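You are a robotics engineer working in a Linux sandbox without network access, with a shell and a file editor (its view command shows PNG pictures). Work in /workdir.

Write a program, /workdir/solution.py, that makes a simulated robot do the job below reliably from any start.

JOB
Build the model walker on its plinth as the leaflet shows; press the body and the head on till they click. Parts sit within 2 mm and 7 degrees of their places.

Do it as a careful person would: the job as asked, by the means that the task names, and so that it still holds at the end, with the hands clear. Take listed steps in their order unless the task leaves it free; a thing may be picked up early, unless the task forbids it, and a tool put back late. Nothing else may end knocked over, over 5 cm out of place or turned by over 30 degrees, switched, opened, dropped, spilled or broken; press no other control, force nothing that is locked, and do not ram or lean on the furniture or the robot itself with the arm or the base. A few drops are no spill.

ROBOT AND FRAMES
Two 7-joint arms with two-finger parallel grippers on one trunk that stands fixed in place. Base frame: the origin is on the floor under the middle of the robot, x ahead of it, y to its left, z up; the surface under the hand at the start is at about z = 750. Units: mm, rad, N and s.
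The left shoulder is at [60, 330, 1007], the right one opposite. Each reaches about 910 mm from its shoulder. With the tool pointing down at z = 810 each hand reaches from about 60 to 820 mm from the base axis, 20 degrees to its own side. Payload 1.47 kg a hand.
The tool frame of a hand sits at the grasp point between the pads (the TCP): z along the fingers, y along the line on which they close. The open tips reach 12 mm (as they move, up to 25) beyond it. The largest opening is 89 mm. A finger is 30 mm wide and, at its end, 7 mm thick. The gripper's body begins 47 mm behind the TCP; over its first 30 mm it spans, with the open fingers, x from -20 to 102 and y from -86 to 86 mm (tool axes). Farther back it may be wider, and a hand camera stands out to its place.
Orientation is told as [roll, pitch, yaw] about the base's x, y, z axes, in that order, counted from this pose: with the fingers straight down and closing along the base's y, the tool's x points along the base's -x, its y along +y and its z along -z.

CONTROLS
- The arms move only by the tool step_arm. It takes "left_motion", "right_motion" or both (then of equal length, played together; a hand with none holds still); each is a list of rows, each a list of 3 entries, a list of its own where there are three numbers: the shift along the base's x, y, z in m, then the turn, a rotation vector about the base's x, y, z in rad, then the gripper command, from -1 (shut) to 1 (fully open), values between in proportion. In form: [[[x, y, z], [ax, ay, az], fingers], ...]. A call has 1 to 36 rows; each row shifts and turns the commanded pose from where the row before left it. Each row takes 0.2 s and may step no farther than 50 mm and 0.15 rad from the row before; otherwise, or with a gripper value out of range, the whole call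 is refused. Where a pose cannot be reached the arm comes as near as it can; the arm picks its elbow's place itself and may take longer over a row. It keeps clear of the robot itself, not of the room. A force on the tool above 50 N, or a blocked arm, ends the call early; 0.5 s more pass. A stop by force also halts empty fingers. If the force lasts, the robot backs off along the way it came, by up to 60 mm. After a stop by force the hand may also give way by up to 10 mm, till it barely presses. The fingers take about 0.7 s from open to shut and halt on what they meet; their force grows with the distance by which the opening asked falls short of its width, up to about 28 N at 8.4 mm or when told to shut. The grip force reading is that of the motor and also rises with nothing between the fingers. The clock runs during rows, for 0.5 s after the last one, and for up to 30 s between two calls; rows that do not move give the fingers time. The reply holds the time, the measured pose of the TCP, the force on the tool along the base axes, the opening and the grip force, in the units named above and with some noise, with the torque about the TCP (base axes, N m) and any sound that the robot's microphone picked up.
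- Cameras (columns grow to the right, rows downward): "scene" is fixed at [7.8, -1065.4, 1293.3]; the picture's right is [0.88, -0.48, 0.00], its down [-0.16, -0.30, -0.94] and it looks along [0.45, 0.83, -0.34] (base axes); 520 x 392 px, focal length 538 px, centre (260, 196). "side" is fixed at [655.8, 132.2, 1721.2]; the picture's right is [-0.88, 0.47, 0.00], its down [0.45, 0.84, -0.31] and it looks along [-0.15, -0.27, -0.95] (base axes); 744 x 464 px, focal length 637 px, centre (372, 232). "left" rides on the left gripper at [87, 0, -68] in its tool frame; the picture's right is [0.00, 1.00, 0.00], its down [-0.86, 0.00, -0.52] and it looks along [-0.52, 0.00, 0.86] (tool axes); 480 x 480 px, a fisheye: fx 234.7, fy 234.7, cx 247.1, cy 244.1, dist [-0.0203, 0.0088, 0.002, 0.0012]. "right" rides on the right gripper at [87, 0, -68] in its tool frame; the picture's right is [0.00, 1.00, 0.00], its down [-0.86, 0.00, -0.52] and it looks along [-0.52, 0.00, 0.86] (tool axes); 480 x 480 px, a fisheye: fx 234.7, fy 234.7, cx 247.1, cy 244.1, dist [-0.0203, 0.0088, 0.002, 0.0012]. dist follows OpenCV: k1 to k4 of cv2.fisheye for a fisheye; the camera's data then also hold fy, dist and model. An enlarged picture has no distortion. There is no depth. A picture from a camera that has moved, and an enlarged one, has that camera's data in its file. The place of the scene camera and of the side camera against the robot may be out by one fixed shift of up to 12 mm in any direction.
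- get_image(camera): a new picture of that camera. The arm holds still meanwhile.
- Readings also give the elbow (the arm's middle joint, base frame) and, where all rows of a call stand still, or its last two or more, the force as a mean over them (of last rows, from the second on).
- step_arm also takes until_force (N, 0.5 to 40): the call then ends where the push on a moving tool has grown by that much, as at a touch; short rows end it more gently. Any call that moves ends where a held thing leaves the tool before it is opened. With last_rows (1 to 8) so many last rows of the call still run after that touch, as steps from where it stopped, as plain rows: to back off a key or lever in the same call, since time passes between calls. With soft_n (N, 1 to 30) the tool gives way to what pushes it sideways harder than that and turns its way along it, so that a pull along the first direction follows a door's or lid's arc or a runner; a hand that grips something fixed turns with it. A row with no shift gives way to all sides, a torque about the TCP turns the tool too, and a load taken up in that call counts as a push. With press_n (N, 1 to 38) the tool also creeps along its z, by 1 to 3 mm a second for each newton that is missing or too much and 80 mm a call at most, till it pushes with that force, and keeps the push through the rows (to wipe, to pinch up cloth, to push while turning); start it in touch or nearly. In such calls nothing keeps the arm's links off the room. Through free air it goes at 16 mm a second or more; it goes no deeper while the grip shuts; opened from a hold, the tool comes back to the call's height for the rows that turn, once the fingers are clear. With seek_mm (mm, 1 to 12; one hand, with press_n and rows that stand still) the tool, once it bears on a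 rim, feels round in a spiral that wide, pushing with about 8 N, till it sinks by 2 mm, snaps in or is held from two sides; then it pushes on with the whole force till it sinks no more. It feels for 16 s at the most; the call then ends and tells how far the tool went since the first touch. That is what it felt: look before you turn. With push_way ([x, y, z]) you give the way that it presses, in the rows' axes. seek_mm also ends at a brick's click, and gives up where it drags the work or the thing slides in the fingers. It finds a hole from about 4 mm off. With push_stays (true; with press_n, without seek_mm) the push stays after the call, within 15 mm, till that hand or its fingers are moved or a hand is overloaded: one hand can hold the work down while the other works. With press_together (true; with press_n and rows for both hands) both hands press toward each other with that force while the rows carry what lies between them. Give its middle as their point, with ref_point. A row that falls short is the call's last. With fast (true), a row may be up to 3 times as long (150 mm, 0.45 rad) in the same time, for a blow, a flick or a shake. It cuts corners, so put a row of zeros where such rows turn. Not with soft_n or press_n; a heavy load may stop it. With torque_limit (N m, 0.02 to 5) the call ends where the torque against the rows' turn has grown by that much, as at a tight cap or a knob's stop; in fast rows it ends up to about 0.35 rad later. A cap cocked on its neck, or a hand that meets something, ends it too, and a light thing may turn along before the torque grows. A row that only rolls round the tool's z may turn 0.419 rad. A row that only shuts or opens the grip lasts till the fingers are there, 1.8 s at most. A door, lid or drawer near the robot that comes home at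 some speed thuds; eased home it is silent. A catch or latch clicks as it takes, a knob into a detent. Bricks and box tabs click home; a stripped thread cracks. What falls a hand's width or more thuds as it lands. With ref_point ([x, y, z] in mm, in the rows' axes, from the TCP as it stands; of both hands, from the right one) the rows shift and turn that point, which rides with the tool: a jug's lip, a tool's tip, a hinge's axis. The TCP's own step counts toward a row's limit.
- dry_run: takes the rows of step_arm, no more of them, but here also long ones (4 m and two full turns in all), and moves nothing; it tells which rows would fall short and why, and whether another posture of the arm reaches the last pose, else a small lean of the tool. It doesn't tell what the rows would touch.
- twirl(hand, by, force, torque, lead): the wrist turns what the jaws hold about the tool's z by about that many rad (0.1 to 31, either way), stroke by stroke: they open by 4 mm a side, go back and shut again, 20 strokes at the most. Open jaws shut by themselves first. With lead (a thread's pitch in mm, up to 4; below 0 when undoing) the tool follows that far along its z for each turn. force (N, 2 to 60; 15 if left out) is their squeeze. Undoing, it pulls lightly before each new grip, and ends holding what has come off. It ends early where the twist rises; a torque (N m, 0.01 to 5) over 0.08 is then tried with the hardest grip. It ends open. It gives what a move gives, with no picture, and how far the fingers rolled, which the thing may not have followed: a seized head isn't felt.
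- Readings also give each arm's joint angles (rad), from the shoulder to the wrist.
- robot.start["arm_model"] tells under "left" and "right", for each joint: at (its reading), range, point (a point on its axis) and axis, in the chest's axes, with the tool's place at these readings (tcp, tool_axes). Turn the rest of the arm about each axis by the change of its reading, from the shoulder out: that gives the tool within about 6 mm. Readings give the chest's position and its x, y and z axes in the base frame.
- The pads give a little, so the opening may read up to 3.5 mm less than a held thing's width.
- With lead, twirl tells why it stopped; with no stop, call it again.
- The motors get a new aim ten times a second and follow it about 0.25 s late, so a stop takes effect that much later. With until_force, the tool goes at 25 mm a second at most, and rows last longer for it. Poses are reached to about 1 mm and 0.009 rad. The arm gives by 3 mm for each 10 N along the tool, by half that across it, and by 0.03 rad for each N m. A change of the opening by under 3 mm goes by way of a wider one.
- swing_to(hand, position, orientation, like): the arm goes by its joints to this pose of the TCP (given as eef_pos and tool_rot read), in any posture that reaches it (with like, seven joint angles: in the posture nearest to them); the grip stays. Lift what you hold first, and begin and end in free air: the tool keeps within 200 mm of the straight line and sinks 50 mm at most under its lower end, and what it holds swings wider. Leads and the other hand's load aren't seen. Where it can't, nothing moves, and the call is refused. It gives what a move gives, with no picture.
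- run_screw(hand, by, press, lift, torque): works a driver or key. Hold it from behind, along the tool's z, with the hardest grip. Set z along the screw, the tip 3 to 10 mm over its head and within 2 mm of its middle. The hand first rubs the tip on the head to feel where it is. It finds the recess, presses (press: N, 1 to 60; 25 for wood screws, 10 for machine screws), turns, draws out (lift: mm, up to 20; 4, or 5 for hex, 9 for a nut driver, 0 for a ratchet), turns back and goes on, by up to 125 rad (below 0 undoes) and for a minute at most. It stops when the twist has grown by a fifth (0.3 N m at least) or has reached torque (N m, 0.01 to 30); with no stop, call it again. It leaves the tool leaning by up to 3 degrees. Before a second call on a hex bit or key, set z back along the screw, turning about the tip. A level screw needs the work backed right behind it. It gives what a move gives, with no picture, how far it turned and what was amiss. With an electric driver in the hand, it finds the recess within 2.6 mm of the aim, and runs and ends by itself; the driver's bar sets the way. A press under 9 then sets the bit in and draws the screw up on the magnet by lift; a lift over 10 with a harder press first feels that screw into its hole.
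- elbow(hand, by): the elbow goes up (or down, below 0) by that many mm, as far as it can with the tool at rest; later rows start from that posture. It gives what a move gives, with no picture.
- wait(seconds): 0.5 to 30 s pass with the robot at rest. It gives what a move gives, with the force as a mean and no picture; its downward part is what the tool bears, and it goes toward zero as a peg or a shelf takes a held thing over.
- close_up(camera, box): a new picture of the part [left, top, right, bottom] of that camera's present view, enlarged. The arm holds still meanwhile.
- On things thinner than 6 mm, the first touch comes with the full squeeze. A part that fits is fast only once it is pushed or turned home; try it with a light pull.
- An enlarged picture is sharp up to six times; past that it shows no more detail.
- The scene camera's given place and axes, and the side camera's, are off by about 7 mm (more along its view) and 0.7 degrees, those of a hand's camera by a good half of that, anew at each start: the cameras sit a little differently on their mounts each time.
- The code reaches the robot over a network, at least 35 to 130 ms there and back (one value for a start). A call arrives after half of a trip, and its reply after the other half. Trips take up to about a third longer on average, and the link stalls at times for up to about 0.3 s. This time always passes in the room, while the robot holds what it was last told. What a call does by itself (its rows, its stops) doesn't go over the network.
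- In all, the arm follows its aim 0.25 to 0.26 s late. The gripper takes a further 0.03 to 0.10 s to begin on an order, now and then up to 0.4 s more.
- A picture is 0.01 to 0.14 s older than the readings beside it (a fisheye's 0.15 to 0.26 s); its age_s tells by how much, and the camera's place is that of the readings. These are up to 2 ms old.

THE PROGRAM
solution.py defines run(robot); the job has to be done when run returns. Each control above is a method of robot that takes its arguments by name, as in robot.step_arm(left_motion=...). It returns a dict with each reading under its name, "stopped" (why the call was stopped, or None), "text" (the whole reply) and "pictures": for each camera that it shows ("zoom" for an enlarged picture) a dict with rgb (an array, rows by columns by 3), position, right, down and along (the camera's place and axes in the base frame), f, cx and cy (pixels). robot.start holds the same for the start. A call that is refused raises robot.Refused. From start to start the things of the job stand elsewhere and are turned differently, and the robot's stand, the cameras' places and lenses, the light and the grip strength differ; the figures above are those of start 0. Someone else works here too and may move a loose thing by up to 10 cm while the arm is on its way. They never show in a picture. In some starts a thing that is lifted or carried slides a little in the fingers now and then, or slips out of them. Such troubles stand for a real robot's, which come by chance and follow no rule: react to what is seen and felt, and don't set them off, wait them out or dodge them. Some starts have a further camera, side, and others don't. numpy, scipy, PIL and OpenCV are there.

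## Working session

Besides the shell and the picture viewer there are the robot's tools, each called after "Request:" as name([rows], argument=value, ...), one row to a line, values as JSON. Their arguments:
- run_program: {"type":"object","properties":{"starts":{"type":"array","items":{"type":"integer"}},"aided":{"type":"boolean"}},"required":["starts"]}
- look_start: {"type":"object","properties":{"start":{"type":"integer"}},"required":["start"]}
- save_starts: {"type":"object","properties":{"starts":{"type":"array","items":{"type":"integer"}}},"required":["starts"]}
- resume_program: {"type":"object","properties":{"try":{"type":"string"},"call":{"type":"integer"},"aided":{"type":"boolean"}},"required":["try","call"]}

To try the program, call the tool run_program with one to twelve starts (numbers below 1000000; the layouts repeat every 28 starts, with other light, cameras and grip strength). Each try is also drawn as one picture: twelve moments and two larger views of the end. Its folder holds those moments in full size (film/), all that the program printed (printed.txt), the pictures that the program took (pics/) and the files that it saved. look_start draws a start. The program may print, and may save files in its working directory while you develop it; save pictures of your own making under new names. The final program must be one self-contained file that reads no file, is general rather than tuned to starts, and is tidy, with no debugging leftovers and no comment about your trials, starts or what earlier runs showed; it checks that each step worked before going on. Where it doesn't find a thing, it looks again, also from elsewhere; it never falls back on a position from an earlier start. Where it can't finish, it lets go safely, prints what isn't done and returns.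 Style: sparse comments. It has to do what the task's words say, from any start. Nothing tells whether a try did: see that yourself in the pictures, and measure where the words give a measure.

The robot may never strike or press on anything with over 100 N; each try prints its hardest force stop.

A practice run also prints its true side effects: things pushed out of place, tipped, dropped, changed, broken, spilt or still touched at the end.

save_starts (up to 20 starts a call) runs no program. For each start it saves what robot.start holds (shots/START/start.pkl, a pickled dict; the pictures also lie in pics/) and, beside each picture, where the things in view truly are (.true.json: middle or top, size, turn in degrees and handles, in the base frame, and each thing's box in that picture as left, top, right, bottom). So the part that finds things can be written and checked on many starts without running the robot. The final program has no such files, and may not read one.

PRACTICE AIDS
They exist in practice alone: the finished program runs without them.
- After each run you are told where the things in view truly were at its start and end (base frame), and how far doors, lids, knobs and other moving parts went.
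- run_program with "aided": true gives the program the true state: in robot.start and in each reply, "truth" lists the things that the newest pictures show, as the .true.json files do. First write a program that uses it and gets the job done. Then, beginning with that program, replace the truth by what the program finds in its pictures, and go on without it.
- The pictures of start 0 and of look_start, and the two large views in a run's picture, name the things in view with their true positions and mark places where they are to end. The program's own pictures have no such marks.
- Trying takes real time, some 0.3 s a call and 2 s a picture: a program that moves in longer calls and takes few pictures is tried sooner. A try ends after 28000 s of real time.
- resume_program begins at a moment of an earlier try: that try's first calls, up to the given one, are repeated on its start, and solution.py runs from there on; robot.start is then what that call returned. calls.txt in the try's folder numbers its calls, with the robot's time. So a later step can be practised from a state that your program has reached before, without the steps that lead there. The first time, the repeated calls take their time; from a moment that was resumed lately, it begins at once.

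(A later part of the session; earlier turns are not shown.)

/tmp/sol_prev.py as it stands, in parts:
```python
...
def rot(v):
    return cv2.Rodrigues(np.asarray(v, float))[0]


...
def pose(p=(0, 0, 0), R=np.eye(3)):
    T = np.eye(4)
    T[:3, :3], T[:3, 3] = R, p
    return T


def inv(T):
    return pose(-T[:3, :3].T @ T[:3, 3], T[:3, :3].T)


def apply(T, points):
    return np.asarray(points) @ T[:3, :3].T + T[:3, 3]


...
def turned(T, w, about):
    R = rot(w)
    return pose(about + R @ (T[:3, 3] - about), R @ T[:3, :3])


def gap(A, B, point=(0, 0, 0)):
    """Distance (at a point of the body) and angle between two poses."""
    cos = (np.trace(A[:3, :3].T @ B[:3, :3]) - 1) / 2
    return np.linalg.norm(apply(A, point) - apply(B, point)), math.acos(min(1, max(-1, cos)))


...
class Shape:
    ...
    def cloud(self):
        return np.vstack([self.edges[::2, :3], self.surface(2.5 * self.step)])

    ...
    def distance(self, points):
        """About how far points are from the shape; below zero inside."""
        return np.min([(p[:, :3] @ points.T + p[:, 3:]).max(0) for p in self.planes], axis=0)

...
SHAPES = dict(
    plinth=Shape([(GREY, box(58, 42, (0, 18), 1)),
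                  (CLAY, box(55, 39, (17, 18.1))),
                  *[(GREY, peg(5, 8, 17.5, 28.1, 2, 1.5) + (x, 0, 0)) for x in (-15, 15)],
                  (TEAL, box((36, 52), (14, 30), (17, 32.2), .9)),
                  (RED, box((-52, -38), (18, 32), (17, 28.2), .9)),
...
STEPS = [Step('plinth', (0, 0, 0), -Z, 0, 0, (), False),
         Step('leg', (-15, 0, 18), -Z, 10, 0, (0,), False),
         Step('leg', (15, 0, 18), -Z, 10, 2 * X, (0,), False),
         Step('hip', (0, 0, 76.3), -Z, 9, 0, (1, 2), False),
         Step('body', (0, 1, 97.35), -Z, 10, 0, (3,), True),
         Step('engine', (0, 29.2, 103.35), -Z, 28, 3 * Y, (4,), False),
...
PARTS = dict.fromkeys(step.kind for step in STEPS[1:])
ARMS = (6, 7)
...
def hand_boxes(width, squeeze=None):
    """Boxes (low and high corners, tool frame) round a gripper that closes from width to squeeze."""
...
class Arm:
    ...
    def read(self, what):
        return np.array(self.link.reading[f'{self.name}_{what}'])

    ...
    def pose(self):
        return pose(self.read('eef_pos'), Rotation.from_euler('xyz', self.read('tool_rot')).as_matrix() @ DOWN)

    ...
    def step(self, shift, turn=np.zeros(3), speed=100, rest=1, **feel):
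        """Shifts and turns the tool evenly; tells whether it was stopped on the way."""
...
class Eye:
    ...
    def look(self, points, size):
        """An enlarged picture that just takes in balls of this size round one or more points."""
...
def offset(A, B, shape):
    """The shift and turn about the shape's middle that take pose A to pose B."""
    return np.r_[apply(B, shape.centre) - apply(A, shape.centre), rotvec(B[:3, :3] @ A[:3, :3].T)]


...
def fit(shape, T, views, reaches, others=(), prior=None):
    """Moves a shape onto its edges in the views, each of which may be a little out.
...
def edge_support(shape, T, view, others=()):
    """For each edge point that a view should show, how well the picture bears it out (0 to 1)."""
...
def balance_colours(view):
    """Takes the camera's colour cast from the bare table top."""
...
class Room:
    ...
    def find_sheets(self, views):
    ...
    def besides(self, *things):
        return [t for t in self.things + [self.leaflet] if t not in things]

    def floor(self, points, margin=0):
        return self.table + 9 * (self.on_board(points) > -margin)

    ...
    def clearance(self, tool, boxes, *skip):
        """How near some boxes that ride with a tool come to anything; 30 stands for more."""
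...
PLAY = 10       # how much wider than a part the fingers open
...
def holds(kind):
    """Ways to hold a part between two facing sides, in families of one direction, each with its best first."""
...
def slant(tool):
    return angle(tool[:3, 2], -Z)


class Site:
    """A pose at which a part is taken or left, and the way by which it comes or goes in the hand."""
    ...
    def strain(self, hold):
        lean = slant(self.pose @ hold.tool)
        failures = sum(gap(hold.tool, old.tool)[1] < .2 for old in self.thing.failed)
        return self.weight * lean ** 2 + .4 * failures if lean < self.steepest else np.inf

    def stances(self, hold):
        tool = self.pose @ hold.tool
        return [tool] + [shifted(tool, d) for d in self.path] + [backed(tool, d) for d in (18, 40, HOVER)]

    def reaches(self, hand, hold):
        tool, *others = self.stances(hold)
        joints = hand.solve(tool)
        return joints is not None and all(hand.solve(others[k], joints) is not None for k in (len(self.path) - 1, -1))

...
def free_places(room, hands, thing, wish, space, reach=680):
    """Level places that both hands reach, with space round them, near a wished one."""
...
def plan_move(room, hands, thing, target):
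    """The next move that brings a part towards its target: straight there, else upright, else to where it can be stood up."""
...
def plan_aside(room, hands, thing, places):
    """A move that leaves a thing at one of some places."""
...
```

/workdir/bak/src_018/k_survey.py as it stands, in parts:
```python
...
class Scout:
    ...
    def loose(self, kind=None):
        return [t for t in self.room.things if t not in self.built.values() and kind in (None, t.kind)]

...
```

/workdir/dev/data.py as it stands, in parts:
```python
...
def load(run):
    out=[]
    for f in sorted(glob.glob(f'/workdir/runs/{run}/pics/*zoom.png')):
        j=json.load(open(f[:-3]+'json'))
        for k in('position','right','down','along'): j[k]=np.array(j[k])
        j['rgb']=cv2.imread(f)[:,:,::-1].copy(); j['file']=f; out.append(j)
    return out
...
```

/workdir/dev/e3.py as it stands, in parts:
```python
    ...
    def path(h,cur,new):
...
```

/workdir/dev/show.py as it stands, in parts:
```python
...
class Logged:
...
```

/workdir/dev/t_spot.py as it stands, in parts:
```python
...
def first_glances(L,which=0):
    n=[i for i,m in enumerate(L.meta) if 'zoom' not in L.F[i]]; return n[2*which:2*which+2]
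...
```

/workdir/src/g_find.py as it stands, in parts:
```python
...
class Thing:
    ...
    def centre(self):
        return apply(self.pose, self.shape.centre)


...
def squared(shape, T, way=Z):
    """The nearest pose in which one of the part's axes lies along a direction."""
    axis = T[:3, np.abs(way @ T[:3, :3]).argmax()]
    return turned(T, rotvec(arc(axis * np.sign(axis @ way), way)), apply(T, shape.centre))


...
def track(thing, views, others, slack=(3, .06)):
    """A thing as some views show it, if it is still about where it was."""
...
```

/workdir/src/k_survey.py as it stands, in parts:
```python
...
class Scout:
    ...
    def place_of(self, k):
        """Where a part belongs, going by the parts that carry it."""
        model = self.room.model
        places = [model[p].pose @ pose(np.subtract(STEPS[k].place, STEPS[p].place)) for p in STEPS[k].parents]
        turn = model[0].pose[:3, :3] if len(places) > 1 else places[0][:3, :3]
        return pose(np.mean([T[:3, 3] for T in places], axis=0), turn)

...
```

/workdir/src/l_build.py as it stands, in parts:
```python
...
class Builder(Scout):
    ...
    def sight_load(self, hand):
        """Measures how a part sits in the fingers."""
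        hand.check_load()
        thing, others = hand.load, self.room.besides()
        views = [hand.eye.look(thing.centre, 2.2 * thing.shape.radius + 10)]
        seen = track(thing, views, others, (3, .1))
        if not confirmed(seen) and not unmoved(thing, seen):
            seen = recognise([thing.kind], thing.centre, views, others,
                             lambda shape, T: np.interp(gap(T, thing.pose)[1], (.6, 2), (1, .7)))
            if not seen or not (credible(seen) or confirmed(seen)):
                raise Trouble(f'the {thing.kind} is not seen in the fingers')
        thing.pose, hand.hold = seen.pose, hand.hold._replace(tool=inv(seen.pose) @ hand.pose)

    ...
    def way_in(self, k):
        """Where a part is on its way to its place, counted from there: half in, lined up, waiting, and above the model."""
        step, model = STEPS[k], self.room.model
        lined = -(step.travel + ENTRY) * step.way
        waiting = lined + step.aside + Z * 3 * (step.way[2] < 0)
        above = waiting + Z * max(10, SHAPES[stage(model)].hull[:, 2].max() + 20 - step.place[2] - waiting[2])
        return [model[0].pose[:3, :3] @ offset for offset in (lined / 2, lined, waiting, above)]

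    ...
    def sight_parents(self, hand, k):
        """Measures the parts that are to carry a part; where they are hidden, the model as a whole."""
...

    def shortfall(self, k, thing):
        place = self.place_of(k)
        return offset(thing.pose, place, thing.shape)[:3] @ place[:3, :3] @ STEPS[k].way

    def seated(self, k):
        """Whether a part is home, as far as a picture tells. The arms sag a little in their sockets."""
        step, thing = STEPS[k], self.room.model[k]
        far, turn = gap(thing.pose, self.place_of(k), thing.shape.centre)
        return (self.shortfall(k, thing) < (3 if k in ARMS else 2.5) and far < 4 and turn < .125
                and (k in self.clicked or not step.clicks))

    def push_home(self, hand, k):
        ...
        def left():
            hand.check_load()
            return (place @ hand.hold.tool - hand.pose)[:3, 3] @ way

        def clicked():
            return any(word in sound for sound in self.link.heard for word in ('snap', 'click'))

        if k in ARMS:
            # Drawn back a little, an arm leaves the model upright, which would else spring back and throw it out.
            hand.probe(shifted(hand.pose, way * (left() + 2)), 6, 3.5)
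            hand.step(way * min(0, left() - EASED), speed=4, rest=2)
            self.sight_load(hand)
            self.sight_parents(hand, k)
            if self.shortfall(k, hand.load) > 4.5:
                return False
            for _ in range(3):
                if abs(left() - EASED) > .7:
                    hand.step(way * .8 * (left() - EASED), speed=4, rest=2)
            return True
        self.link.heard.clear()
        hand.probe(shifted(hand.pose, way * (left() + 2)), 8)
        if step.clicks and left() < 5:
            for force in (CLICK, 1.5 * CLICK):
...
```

```bash
cd /workdir; python - <<'EOF'
def sub(p,a,b):
    s=open(p).read(); assert s.count(a)==1,(p,a,s.count(a)); open(p,'w').write(s.replace(a,b))
sub('src/l_build.py','''        seen = track(thing, views, others, (3, .1))
        if not confirmed''','''        closing = hand.pose[:3, 1]
        flat = track(Thing(thing.kind, squared(thing.shape, thing.pose, closing)), views, others, (3, .1, closing))
        seen = track(thing, views, others, (3, .1))
        if flat.merit > seen.merit - .05 * abs(seen.merit):
            seen = flat
        if not confirmed''')
sub('src/l_build.py','''            self.sight_parents(hand, k)
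            if self.shortfall(k, hand.load) > 4.5:
''','''            if left() + self.sway(hand, k, way) > 4.5:
''')
sub('src/l_build.py','''    def shortfall(self, k, thing):
        place = self.place_of(k)
        return offset(thing.pose, place, thing.shape)[:3] @ place[:3, :3] @ STEPS[k].way

''','''    def sway(self, hand, k, way):
        """How far an arm, on its way in, has pushed the body over."""
        body, foot = self.room.model[STEPS[k].parents[0]], self.room.model[0].centre
        view, others = hand.eye.look(body.centre, 2.2 * body.shape.radius + 20), self.room.besides(body) + [hand.load]

        def support(by):
            return (edge_support(body.shape, turned(body.pose, np.cross(Z, way) * by / 100, foot), view, others) - .3).sum()

        return max(sorted(range(-3, 11), key=abs), key=support)

''')
sub('src/l_build.py','''        step, thing = STEPS[k], self.room.model[k]
        far, turn = gap(thing.pose, self.place_of(k), thing.shape.centre)
        return (self.shortfall(k, thing) < (3 if k in ARMS else 2.5) and far < 4 and turn < .125
''','''        step, thing, place = STEPS[k], self.room.model[k], self.place_of(k)
        far, turn = gap(thing.pose, place, thing.shape.centre)
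        short = offset(thing.pose, place, thing.shape)[:3] @ place[:3, :3] @ step.way
        return (short < (3 if k in ARMS else 2.5) and far < 4 and turn < .125
''')
EOF
cat dev/t_plan.py
```

```text
exec(open('/workdir/dev/ds.py').read())
CAL=pickle.load(open('/workdir/dev/cal.pkl','rb'))
def world(d):
    r=Run(d); V=r.views[:2]
    for h,e in r.eyes.items(): e.error,e.zoom,e.doubt=CAL[d][h]
    for v in V: balance_colours(v)
    B=Builder(r.link.robot); room=B.room; room.find_sheets(V); f=f'/workdir/dev/cache/w{r.start}.pkl'
    T=[Thing(k,T) for k,T in pickle.load(open(f,'rb'))]
    room.model={0:[t for t in T if t.kind=='plinth'][0]}; room.loose=[t for t in T if t.kind!='plinth']
    return r,B
def desc(plan,thing): return '%s%d>%d'%(plan.hand.name[0].upper(),np.degrees(slant(thing.pose@plan.hold.tool)),np.degrees(slant(plan.goal@plan.hold.tool)))
def moves(B,k):
    room=B.room; w=[STEPS[k].kind[:2]+':']
    for _ in range(5):
        o=[(plan_move(room,B.hands,t,Site(room,t,B.place_of(k),B.way_in(k),steepest=.6,weight=1.6)),t) for t in room.loose if t.kind==STEPS[k].kind]
        t=o[0][1]; o=[x for x in o if x[0]]
        if not o: w.append('NONE(%d,%d,%s)'%(*t.centre[:2],np.round(t.pose[2,:3],1))); break
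        p,t=min(o,key=lambda x:x[0].cost); w.append(desc(p,t)+'(%.1f)'%p.cost); t.pose=p.goal
        if p.final: break
    return t,''.join(w)
if __name__=='__main__':
  drop=sys.argv[1]=='drop'; sel=[int(a) for a in sys.argv[2:]]; rng=np.random.default_rng(int(os.environ.get('SEED',0)))
  for d in RUNS:
    if sel and int(d.split('start')[1]) not in sel: continue
    r,B=world(d); room=B.room; t0=time.time(); line=[]
    pl=room.model[0]; p=plan_plinth(room,B.hands,pl)
    if p: line.append('plinth %s %d mm'%(desc(p,pl),gap(pl.pose,p.goal)[0])); pl.pose=p.goal; line.append('AGAIN' if plan_plinth(room,B.hands,pl) else '')
    for k in range(1,9):
        if drop:
            t=[t for t in room.loose if t.kind==STEPS[k].kind][0]; others=[o for o in room.loose if o.kind==t.kind and o is not t]
            while 1:
                c=(pl.centre+rng.uniform(0,1)*(t.centre-pl.centre))+rng.normal(0,50,3); c[2]=room.floor(c)
                if room.elbow_room(c[None],t)[0]>t.shape.radius*.8: break
            R=rests(t.kind); t.pose=pose(c,rot(Z*rng.uniform(-3.14,3.14)))@R[rng.integers(1,len(R))]
            for o in others: o.kind='x'
        t1=time.time(); t,w=moves(B,k); line.append(w+('[%ds]'%(time.time()-t1) if time.time()-t1>12 else ''))
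        if drop:
            for o in others: o.kind='leg'
        t.pose=B.place_of(k); room.remove(t); room.model[k]=t
    print(r.start,'%ds'%(time.time()-t0),' '.join(line),flush=True)
```

```bash
cd /workdir; cat > dev/t_stuck.py <<'EOF'
"""state of a logged run at a fit, for the planner"""
exec(open('/workdir/dev/t_spot.py').read().split("if __name__=='__main__':\n  rows")[0])
def state(run,i,n):
    L=Logged(run); V=[L.view(k) for k in first_glances(L,0)]; f,_,O=L.fit(i); B=Builder(L.link.robot); room=B.room
    for h in B.hands: e=L.eyes[h.name]; h.eye.error=e.error
    room.find_sheets(V); pl=[o for o in O if o.kind=='plinth'][0]
    room.model={k:Thing(STEPS[k].kind,pl.pose@pose(STEPS[k].place)) for k in range(n)}
    room.loose=[o for o in O if o.kind in PARTS and o.centre[2]<800]+[Thing(f['kind'],f['T'])]
    return B
if __name__=='__main__':
    B=state('026_start61',97,7); room=B.room; t=room.loose[-1]; print([x.kind for x in room.loose],apply(inv(room.model[0].pose),t.centre))
    s=Site(room,t,t.pose)
    for fam in holds(t.kind):
        if np.isfinite(s.strain(fam[0])):
            best=[]
            for h in fam:
                boxes=hand_boxes(h.width+PLAY,h.width); best.append(min(room.clearance(x,boxes,t) for x in s.stances(h)))
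            h=fam[int(np.argmax(best))]
            print('slant %d w %.0f n %d best clear %.1f flaw %.2f'%(np.degrees(slant(t.pose@h.tool)),h.width,len(fam),max(best),h.flaw),[s.reaches(x,h) for x in B.hands])
    print(plan_aside(room,B.hands,t,free_places(room,B.hands,t,t.centre,90)))
EOF
python dev/t_stuck.py
```

```text
['head', 'drill'] [83.32680648 45.97871886 18.23442133]
slant 64 w 18 n 18 best clear -3.7 flaw 0.96 [False, False]
slant 64 w 18 n 18 best clear -3.7 flaw 0.96 [False, False]
slant 63 w 18 n 32 best clear -0.7 flaw 1.53 [True, False]
slant 63 w 18 n 32 best clear -0.7 flaw 1.53 [True, False]
slant 63 w 18 n 30 best clear 0.0 flaw 1.40 [True, False]
slant 63 w 18 n 30 best clear 0.0 flaw 1.40 [True, False]
slant 54 w 24 n 53 best clear -20.6 flaw 1.12 [False, False]
slant 54 w 24 n 53 best clear -29.3 flaw 0.79 [False, False]
slant 42 w 24 n 45 best clear 2.5 flaw 1.69 [False, False]
slant 42 w 24 n 45 best clear 2.5 flaw 1.69 [False, False]
slant 32 w 24 n 35 best clear 12.5 flaw 1.82 [False, False]
slant 32 w 24 n 35 best clear 7.5 flaw 1.02 [False, False]
slant 25 w 24 n 25 best clear 11.4 flaw 0.98 [False, False]
slant 25 w 24 n 25 best clear -4.9 flaw 1.10 [False, False]
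slant 26 w 24 n 24 best clear 9.3 flaw 0.98 [False, False]
slant 26 w 24 n 24 best clear -10.1 flaw 0.70 [False, False]
slant 34 w 24 n 18 best clear -8.1 flaw 0.59 [False, True]
slant 34 w 24 n 18 best clear -10.7 flaw 0.56 [False, True]
slant 45 w 24 n 17 best clear -14.1 flaw 1.01 [False, True]
slant 45 w 24 n 17 best clear -16.2 flaw 1.24 [False, True]
slant 58 w 24 n 10 best clear -11.9 flaw 1.75 [False, True]
slant 58 w 24 n 10 best clear -17.3 flaw 1.75 [False, True]
slant 49 w 51 n 12 best clear -2.0 flaw 1.12 [False, True]
slant 49 w 16 n 12 best clear -1.3 flaw 1.26 [True, False]
slant 35 w 51 n 22 best clear -0.1 flaw 1.07 [False, True]
slant 35 w 51 n 22 best clear -0.1 flaw 1.07 [False, True]
slant 21 w 16 n 40 best clear -2.0 flaw 1.87 [False, True]
slant 21 w 16 n 40 best clear -2.0 flaw 1.87 [True, True]
slant 9 w 51 n 57 best clear -5.8 flaw 0.56 [False, True]
slant 9 w 51 n 57 best clear -5.8 flaw 0.56 [True, True]
slant 13 w 51 n 69 best clear -11.3 flaw 1.05 [False, True]
slant 13 w 51 n 69 best clear -11.3 flaw 1.05 [True, True]
slant 26 w 51 n 66 best clear -4.1 flaw 1.60 [False, False]
slant 26 w 51 n 66 best clear -4.1 flaw 1.60 [False, False]
slant 41 w 51 n 72 best clear -2.4 flaw 1.00 [False, False]
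slant 41 w 51 n 72 best clear -2.4 flaw 1.00 [False, False]
slant 56 w 51 n 70 best clear -2.9 flaw 0.99 [False, False]
slant 56 w 51 n 70 best clear -14.8 flaw 2.21 [False, False]
None
```

```bash
cd /workdir
cat > dev/t_drop.py <<'EOF'
"""random drops round the model: is there a plan?"""
exec(open('/workdir/dev/t_stuck.py').read().split("if __name__=='__main__':\n    B=")[0])
from scipy.optimize import minimize
def base(run):
    f='/workdir/dev/cache/b_%s.pkl'%run
    L=Logged(run); B=Builder(L.link.robot); room=B.room
    if not os.path.exists(f):
        V=[L.view(k) for k in first_glances(L,0)]
        for v in V: balance_colours(v)
        room.find_sheets(V); T=[x for x in L.fits if x['kind']=='plinth' and x['name']=='track'][-1]['T']
        pickle.dump((room.board.pose,room.leaflet.pose,room.bare,T),open(f,'wb'))
    b,l,room.bare,T=pickle.load(open(f,'rb')); room.board,room.leaflet=Thing('board',b),Thing('leaflet',l); room.table=b[2,3]; room.fixtures=[room.board,Thing('stand',l)]
    return B,T
def drop(room,kind,rng,spread=55):
    sh=SHAPES[kind]; P=room.model[0].pose; pts=sh.cloud[::2]-sh.mass_centre
    def ground(p):
        q=apply(inv(P),p); z=room.floor(p)*1.
        for (x0,x1,y0,y1,h) in ((-58,58,-42,42,18),(36,52,14,30,32),(-52,-38,18,32,28))+((-26.5,-3.5,-22,16,31),(3.5,26.5,-22,16,31))[:len(room.model)-1]:
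            z=np.where((q[:,0]>x0)&(q[:,0]<x1)&(q[:,1]>y0)&(q[:,1]<y1),np.maximum(z,P[2,3]+h),z)
        return z
    while 1:
        c=P[:3,3]*(1,1,0)+np.r_[rng.normal(0,spread,2),0]; R0=Rotation.random(random_state=rng).as_matrix()
        def h(w): p=pts@(rot(np.r_[w,0])@R0).T+c; return (ground(p)-p[:,2]).max()
        r=minimize(h,[0,0],method='Nelder-Mead',options=dict(initial_simplex=[[0,0],[.3,0],[0,.3]],xatol=.003,fatol=.03))
        R=rot(np.r_[r.x,0])@R0; T=pose(c+Z*r.fun-R@sh.mass_centre,R); p=apply(T,sh.cloud)
        if all(t.shape.distance(apply(inv(t.pose),p)).min()>-1 for t in room.model.values()): return Thing(kind,T)
def plan(B,k,t): return plan_move(B.room,B.hands,t,Site(B.room,t,B.place_of(k),B.way_in(k),steepest=.6,weight=1.6))
if __name__=='__main__':
    out=[]; seed=int(os.environ.get('SEED',0))
    for run in sys.argv[1:]:
        B,T=base(run); room=B.room; rng=np.random.default_rng(seed+int(run.split('start')[1])); line=''; t0=time.time()
        for k in (2,3,4,5,6,7,8,6,7):
            room.model={j:Thing(STEPS[j].kind,T@pose(STEPS[j].place)) for j in range(k)}; t=drop(room,STEPS[k].kind,rng); room.loose=[t]
            p=plan(B,k,t); a=p or plan_aside(room,B.hands,t,free_places(room,B.hands,t,t.centre,90)); q=apply(inv(T),t.centre)
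            line+=' %s(%d,%d)%s'%(t.kind[:2],*q[:2],'ok' if p else 'ASIDE' if a else 'NONE'); out.append((run,k,t.pose,bool(p),bool(a)))
        print(run[-2:],T[:2,3].round(),'%ds'%(time.time()-t0),line,flush=True)
    pickle.dump(out,open('/workdir/dev/cache/drops_%s_%d.pkl'%(sys.argv[1],seed),'wb'))
EOF
timeout 560 python dev/t_drop.py 026_start61 026_start65 026_start68 026_start69 026_start70 026_start88 > /tmp/o1 & timeout 560 python dev/t_drop.py 023_start62 023_start63 023_start64 023_start66 023_start67 022_start59; wait; cat /tmp/o1
```

```text
62 [501. -90.] 120s  le(78,-42)ok hi(112,-4)ok bo(58,75)ok en(-33,-84)ok cl(37,-33)ok dr(-66,-78)ok he(6,31)NONE cl(44,-29)ok dr(-49,-68)ok
63 [420.  51.] 175s  le(29,-137)ok hi(-68,-44)ok bo(-14,112)ok en(-43,-22)ok cl(-76,5)ok dr(-51,22)ok he(-3,-24)ASIDE cl(115,-137)ok dr(-25,56)ok
64 [392.   8.] 42s  le(-14,48)ok hi(-42,63)ok bo(-108,37)ok en(13,-136)ok cl(1,-88)ok dr(-11,-39)ok he(78,13)ok cl(28,-48)ok dr(70,4)ok
66 [428. 165.] 105s  le(-10,-48)ok hi(72,2)ok bo(-12,-64)ok en(124,54)ok cl(-18,-70)ok dr(4,-96)ok he(13,47)NONE cl(-83,0)ok dr(90,18)ok
67 [523.  93.] 43s  le(75,-57)ok hi(44,-35)ok bo(12,-94)ok en(-87,-82)ok cl(43,-39)ok dr(0,-52)ok he(7,-40)ok cl(4,-36)ok dr(-19,-45)ok
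61 [585.  -5.] 113s  le(-4,-75)ok hi(73,-4)ok bo(0,53)ok en(10,-85)ok cl(40,61)NONE dr(51,31)ok he(56,115)ok cl(-19,-84)ok dr(56,47)ok
65 [571.  -4.] 54s  le(51,-30)ok hi(-8,-58)ok bo(-70,-86)ok en(59,-125)ok cl(-74,-78)ok dr(-97,50)ok he(79,115)ok cl(-103,34)ok dr(-11,-93)ok
68 [536.  91.] 61s  le(-105,-59)ok hi(-69,-48)ok bo(46,64)ok en(-53,-16)ok cl(-17,-63)ok dr(92,69)ok he(-7,-75)ok cl(-13,-107)ok dr(14,-102)ok
69 [572.  21.] 124s  le(38,21)ok hi(79,-50)ok bo(-94,-40)ok en(21,-85)ok cl(87,-115)ok dr(-66,-137)ok he(41,54)ok cl(27,27)NONE dr(46,-21)ok
70 [570. -48.] 94s  le(33,42)ok hi(57,-23)ok bo(-79,32)ok en(5,70)ok cl(-7,-59)NONE dr(86,-20)ok he(-66,74)ok cl(26,79)NONE dr(-16,-36)ok
88 [ 464. -138.] 60s  le(-37,16)ok hi(34,35)ok bo(57,-41)ok en(-31,80)ok cl(-44,67)ok dr(20,-47)ok he(89,-6)ok cl(-24,87)ok dr(22,47)ok
```

```bash
cd /workdir && ls && wc -l src/*.py && cat dev/mk.sh && cat dev/hook.py
```

```text
bak
dev
pics
runs
shots
solution.py
src
start0
   187 src/a_geom.py
    81 src/b_parts.py
   175 src/c_arm.py
    98 src/d_eyes.py
   107 src/e_colour.py
   159 src/f_fit.py
   164 src/g_find.py
   151 src/h_room.py
   200 src/i_plan.py
   119 src/j_hand.py
   240 src/k_survey.py
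   411 src/l_build.py
  2092 total
#!/bin/bash
cd /workdir; cat src/*.py > solution.py; [ "$1" = final ] || cat dev/hook.py >> solution.py; python -c "import ast;ast.parse(open('/workdir/solution.py').read())" && wc -l solution.py

# ---- development logging (not part of the final program)
import pickle as _pk, time as _tm, traceback as _tb
_NAME={'display plinth':'plinth','walker leg':'leg','walker hip block':'hip','walker body':'body','engine pack':'engine','claw arm':'claw','drill arm':'drill','walker head':'head'}
_G=dict(B=None,views=[],fits=[],depth=0,log=None,ncall=0,truth={})
def _log(*a):
    B=_G['B']; print('%5.0f c%-3d'%(B.link.reading['t'] if B else 0,_G['ncall']),'  '*_G['depth'],*a,file=_G['log'],flush=True)
def _f(v,n=1): return '['+' '.join('%.*f'%(n,x) for x in v)+']'
_vi=View.__init__
def _vinit(s,eye,picture,tool,opening):
    _vi(s,eye,picture,tool,opening); s.n=len(_G['views']); s.truth=_G.get('last',[])
    _G['views'].append(dict(hand=eye.arm.name,tool=tool,opening=opening,truth=s.truth,call=_G['ncall']))
View.__init__=_vinit
_lc=Link.call
def _call(s,c,**k):
    _G['ncall']+=1
    if s.reading['t']>1700: raise KeyboardInterrupt
    try: r=_lc(s,c,**k)
    except Trouble as e:
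        if c=='swing_to': _log('REFUSED',k['hand'],'from',_f(s.reading[k['hand']+'_eef_pos'],0),_f(s.reading[k['hand']+'_joint angles'],2),'to',_f(k['position'],0),_f(k['like'],2))
        raise
    if c=='swing_to':
        d=np.array(r[k['hand']+'_joint angles'])-k['like']
        if np.abs(d).max()>.3: _log('POSTURE',k['hand'],_f(k['like'],2),_f(d,2))
    t=r.get('truth'); 
    if t is not None:
        _G['last']=t if isinstance(t,list) else t['things']
    if c=='step_arm' and ('until_force' in k or r['stopped'] or r.get('heard')):
        h='left' if 'left_motion' in k else 'right'
        _log('step',_f(np.sum([x[0] for x in k[h+'_motion']],0)*1000),'uf',k.get('until_force'),'->',_f(r[h+'_eef_pos']),'F',_f(r[h+'_wrist_force']),'op',r[h+'_opening'],(r['stopped'] or '')[:60],r.get('heard') or '')
    elif r.get('stopped') or r.get('heard'): _log(c,'STOPPED/HEARD',r.get('stopped'),r.get('heard'))
    return r
Link.call=_call
def _err(t):
    c=[x for x in t.views[0].truth if _NAME.get(x['name'])==t.kind]
    if not c: return ''
    x=min(c,key=lambda x:np.linalg.norm(t.centre-x['centre']))
    return 'err %s yaw %.1f tilt %.1f/%d'%(_f(t.centre-x['centre']),np.degrees(wrap(math.atan2(t.pose[1,0],t.pose[0,0])-np.radians(x['yaw']))),np.degrees(tilt(t.pose)),x['tilt'])
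def _wrapfit(name):
    f=globals()[name]
    def g(*a,**k):
        t0=_tm.process_time(); T0=a[0].pose if name=='track' else None; t=f(*a,**k); views,others=(a[1],a[2]) if name=='track' else (a[2],a[3])
        _G['fits'].append(dict(name=name,arg=a[0].kind if name=='track' else list(a[0]),T0=T0 if name=='track' else a[1],kind=t and t.kind,T=t and t.pose,views=[v.n for v in views],others=[(o.kind,o.pose) for o in others],slack=a[3] if name=='track' and len(a)>3 else None,
            eyes={v.eye.arm.name:(v.eye.error,v.eye.zoom,v.eye.doubt,v.eye.balance) for v in views}))
        _log('#%d %s'%(len(_G['fits'])-1,name[:5]),*((t.kind,_f(t.centre,0),'ag %d/%d'%(t.agreement[0]*100,t.agreement[1]*100),'' if credible(t) else 'DOUBT',('moved %.1f/%.1f'%(gap(T0,t.pose,t.shape.centre)[0],np.degrees(gap(T0,t.pose)[1]))) if T0 is not None else 'riv %s'%([int(t.merit-r.merit) for r in t.rivals[:1]]),_err(t)) if t else ('none',)),'v',[v.n for v in views],'%.1fs'%(_tm.process_time()-t0))
        return t
    globals()[name]=g
for _n in ('track','recognise'): _wrapfit(_n)
def _wrap(cls,name,before=None,after=None):
    f=getattr(cls,name)
    def g(s,*a,**k):
        _log(name,before(s,*a) if before else ''); _G['depth']+=1
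        try:
            r=f(s,*a,**k)
            if after: _log('=>',after(s,r,*a))
            return r
        finally: _G['depth']-=1
    setattr(cls,name,g)
_wrap(Builder,'learn_cameras',None,lambda s,r:[(_f(h.eye.error[:3,3]),round(float(h.eye.zoom),4),round(float(h.eye.doubt),2)) for h in s.hands])
_wrap(Builder,'survey',None,lambda s,r:'missing %s built %s'%(s.missing(),sorted(s.room.model)))
_wrap(Builder,'grasp',lambda s,h,t,hold:'%s %s w%.1f slant %d tip %s flaw %.2f'%(h.name,t.kind,hold.width,np.degrees(slant(t.pose@hold.tool)),_f(apply(hold.tool,(0,0,tip_reach(hold.width))),0),hold.flaw),lambda s,r,h,*a:'%s op %.1f'%(r,h.opening))
_wrap(Builder,'set_down',lambda s,h,g:'%s tilt %d slant %d'%(_f(g[:3,3],0),np.degrees(tilt(g)),np.degrees(slant(g@h.hold.tool))))
_wrap(Builder,'nudge',lambda s,k:k); _wrap(Builder,'put_away'); _wrap(Builder,'inspect'); _wrap(Builder,'reseat',lambda s,k:k); _wrap(Hand,'back_out'); _wrap(Builder,'withdraw')
_co=Builder.carry_on
def _carry(s):
    _G['nt']=_G.get('nt',0)+1
    if _G['nt']>_G.get('maxt',9): raise KeyboardInterrupt
    try: _co(s)
    except Trouble: raise
    except Exception: _log(_tb.format_exc()); raise
Builder.carry_on=_carry
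_wrap(Builder,'attach',lambda s,k:'%d %s'%(k,STEPS[k].kind))
def _mis(s,k):
    m=s.room.model; o=offset(s.place_of(k),m[k].pose,m[k].shape); return _f(m[0].pose[:3,:3].T@o[:3])+' %.1f deg'%np.degrees(np.linalg.norm(o[3:]))
_wrap(Builder,'check_seat',None,lambda s,r,h,k:_mis(s,k))
_wrap(Builder,'push_home',lambda s,h,k:_f(s.room.model[0].pose[:3,:3].T@(h.pose@inv(h.hold.tool)-s.place_of(k))[:3,3]),lambda s,r,h,k:'%s %s'%(r,_f(s.room.model[0].pose[:3,:3].T@(h.pose@inv(h.hold.tool)-s.place_of(k))[:3,3])))
_wrap(Builder,'review',None,lambda s,r,v:'%s '%r+' '.join('%d:%s'%(k,_mis(s,k)) for k in sorted(s.room.model) if k and all(p in s.room.model for p in STEPS[k].parents)))
_ti=Trouble.__init__
def _tinit(s,*a): _ti(s,*a); _G['log'] and _log('TROUBLE',*a)
Trouble.__init__=_tinit
_bi=Builder.__init__
def _binit(s,robot):
    import os
    if os.path.exists('/workdir/dev/resume.pkl'):
        D=_pk.load(open('/workdir/dev/resume.pkl','rb')); P={h:robot.get_image(camera=h) for h in('left','right')}
        robot.start.update({k:v for k,v in P['right'].items() if k!='pictures'}); robot.start['pictures']={h:P[h]['pictures'][h] for h in P}
        _G['views']+=[dict(hand=h,tool=np.eye(4),opening=0,truth=[],call=0) for h in P]
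    _bi(s,robot); _G['B']=s
    if os.path.exists('/workdir/dev/resume.pkl'):
        for h in s.hands: h.eye.error,h.eye.zoom,h.eye.doubt,h.eye.balance=D['eyes'][h.name]
        s.room.model={k:Thing(STEPS[k].kind,D['plinth']@pose(STEPS[k].place)) for k in range(D['n'])}; s.clicked={k for k in (4,8) if k<D['n']}
Builder.__init__=_binit
_run=run
def run(robot):
    _G['log']=open('log.txt','w'); t0=_tm.process_time()
    try: _run(robot)
    except KeyboardInterrupt: print('dev stop')
    except Exception: _log(_tb.format_exc()); print(_tb.format_exc()[-600:])
    finally:
        _log('end cpu %.0f'%(_tm.process_time()-t0)); _pk.dump(dict(views=_G['views'],fits=_G['fits']),open('dev.pkl','wb'))
```

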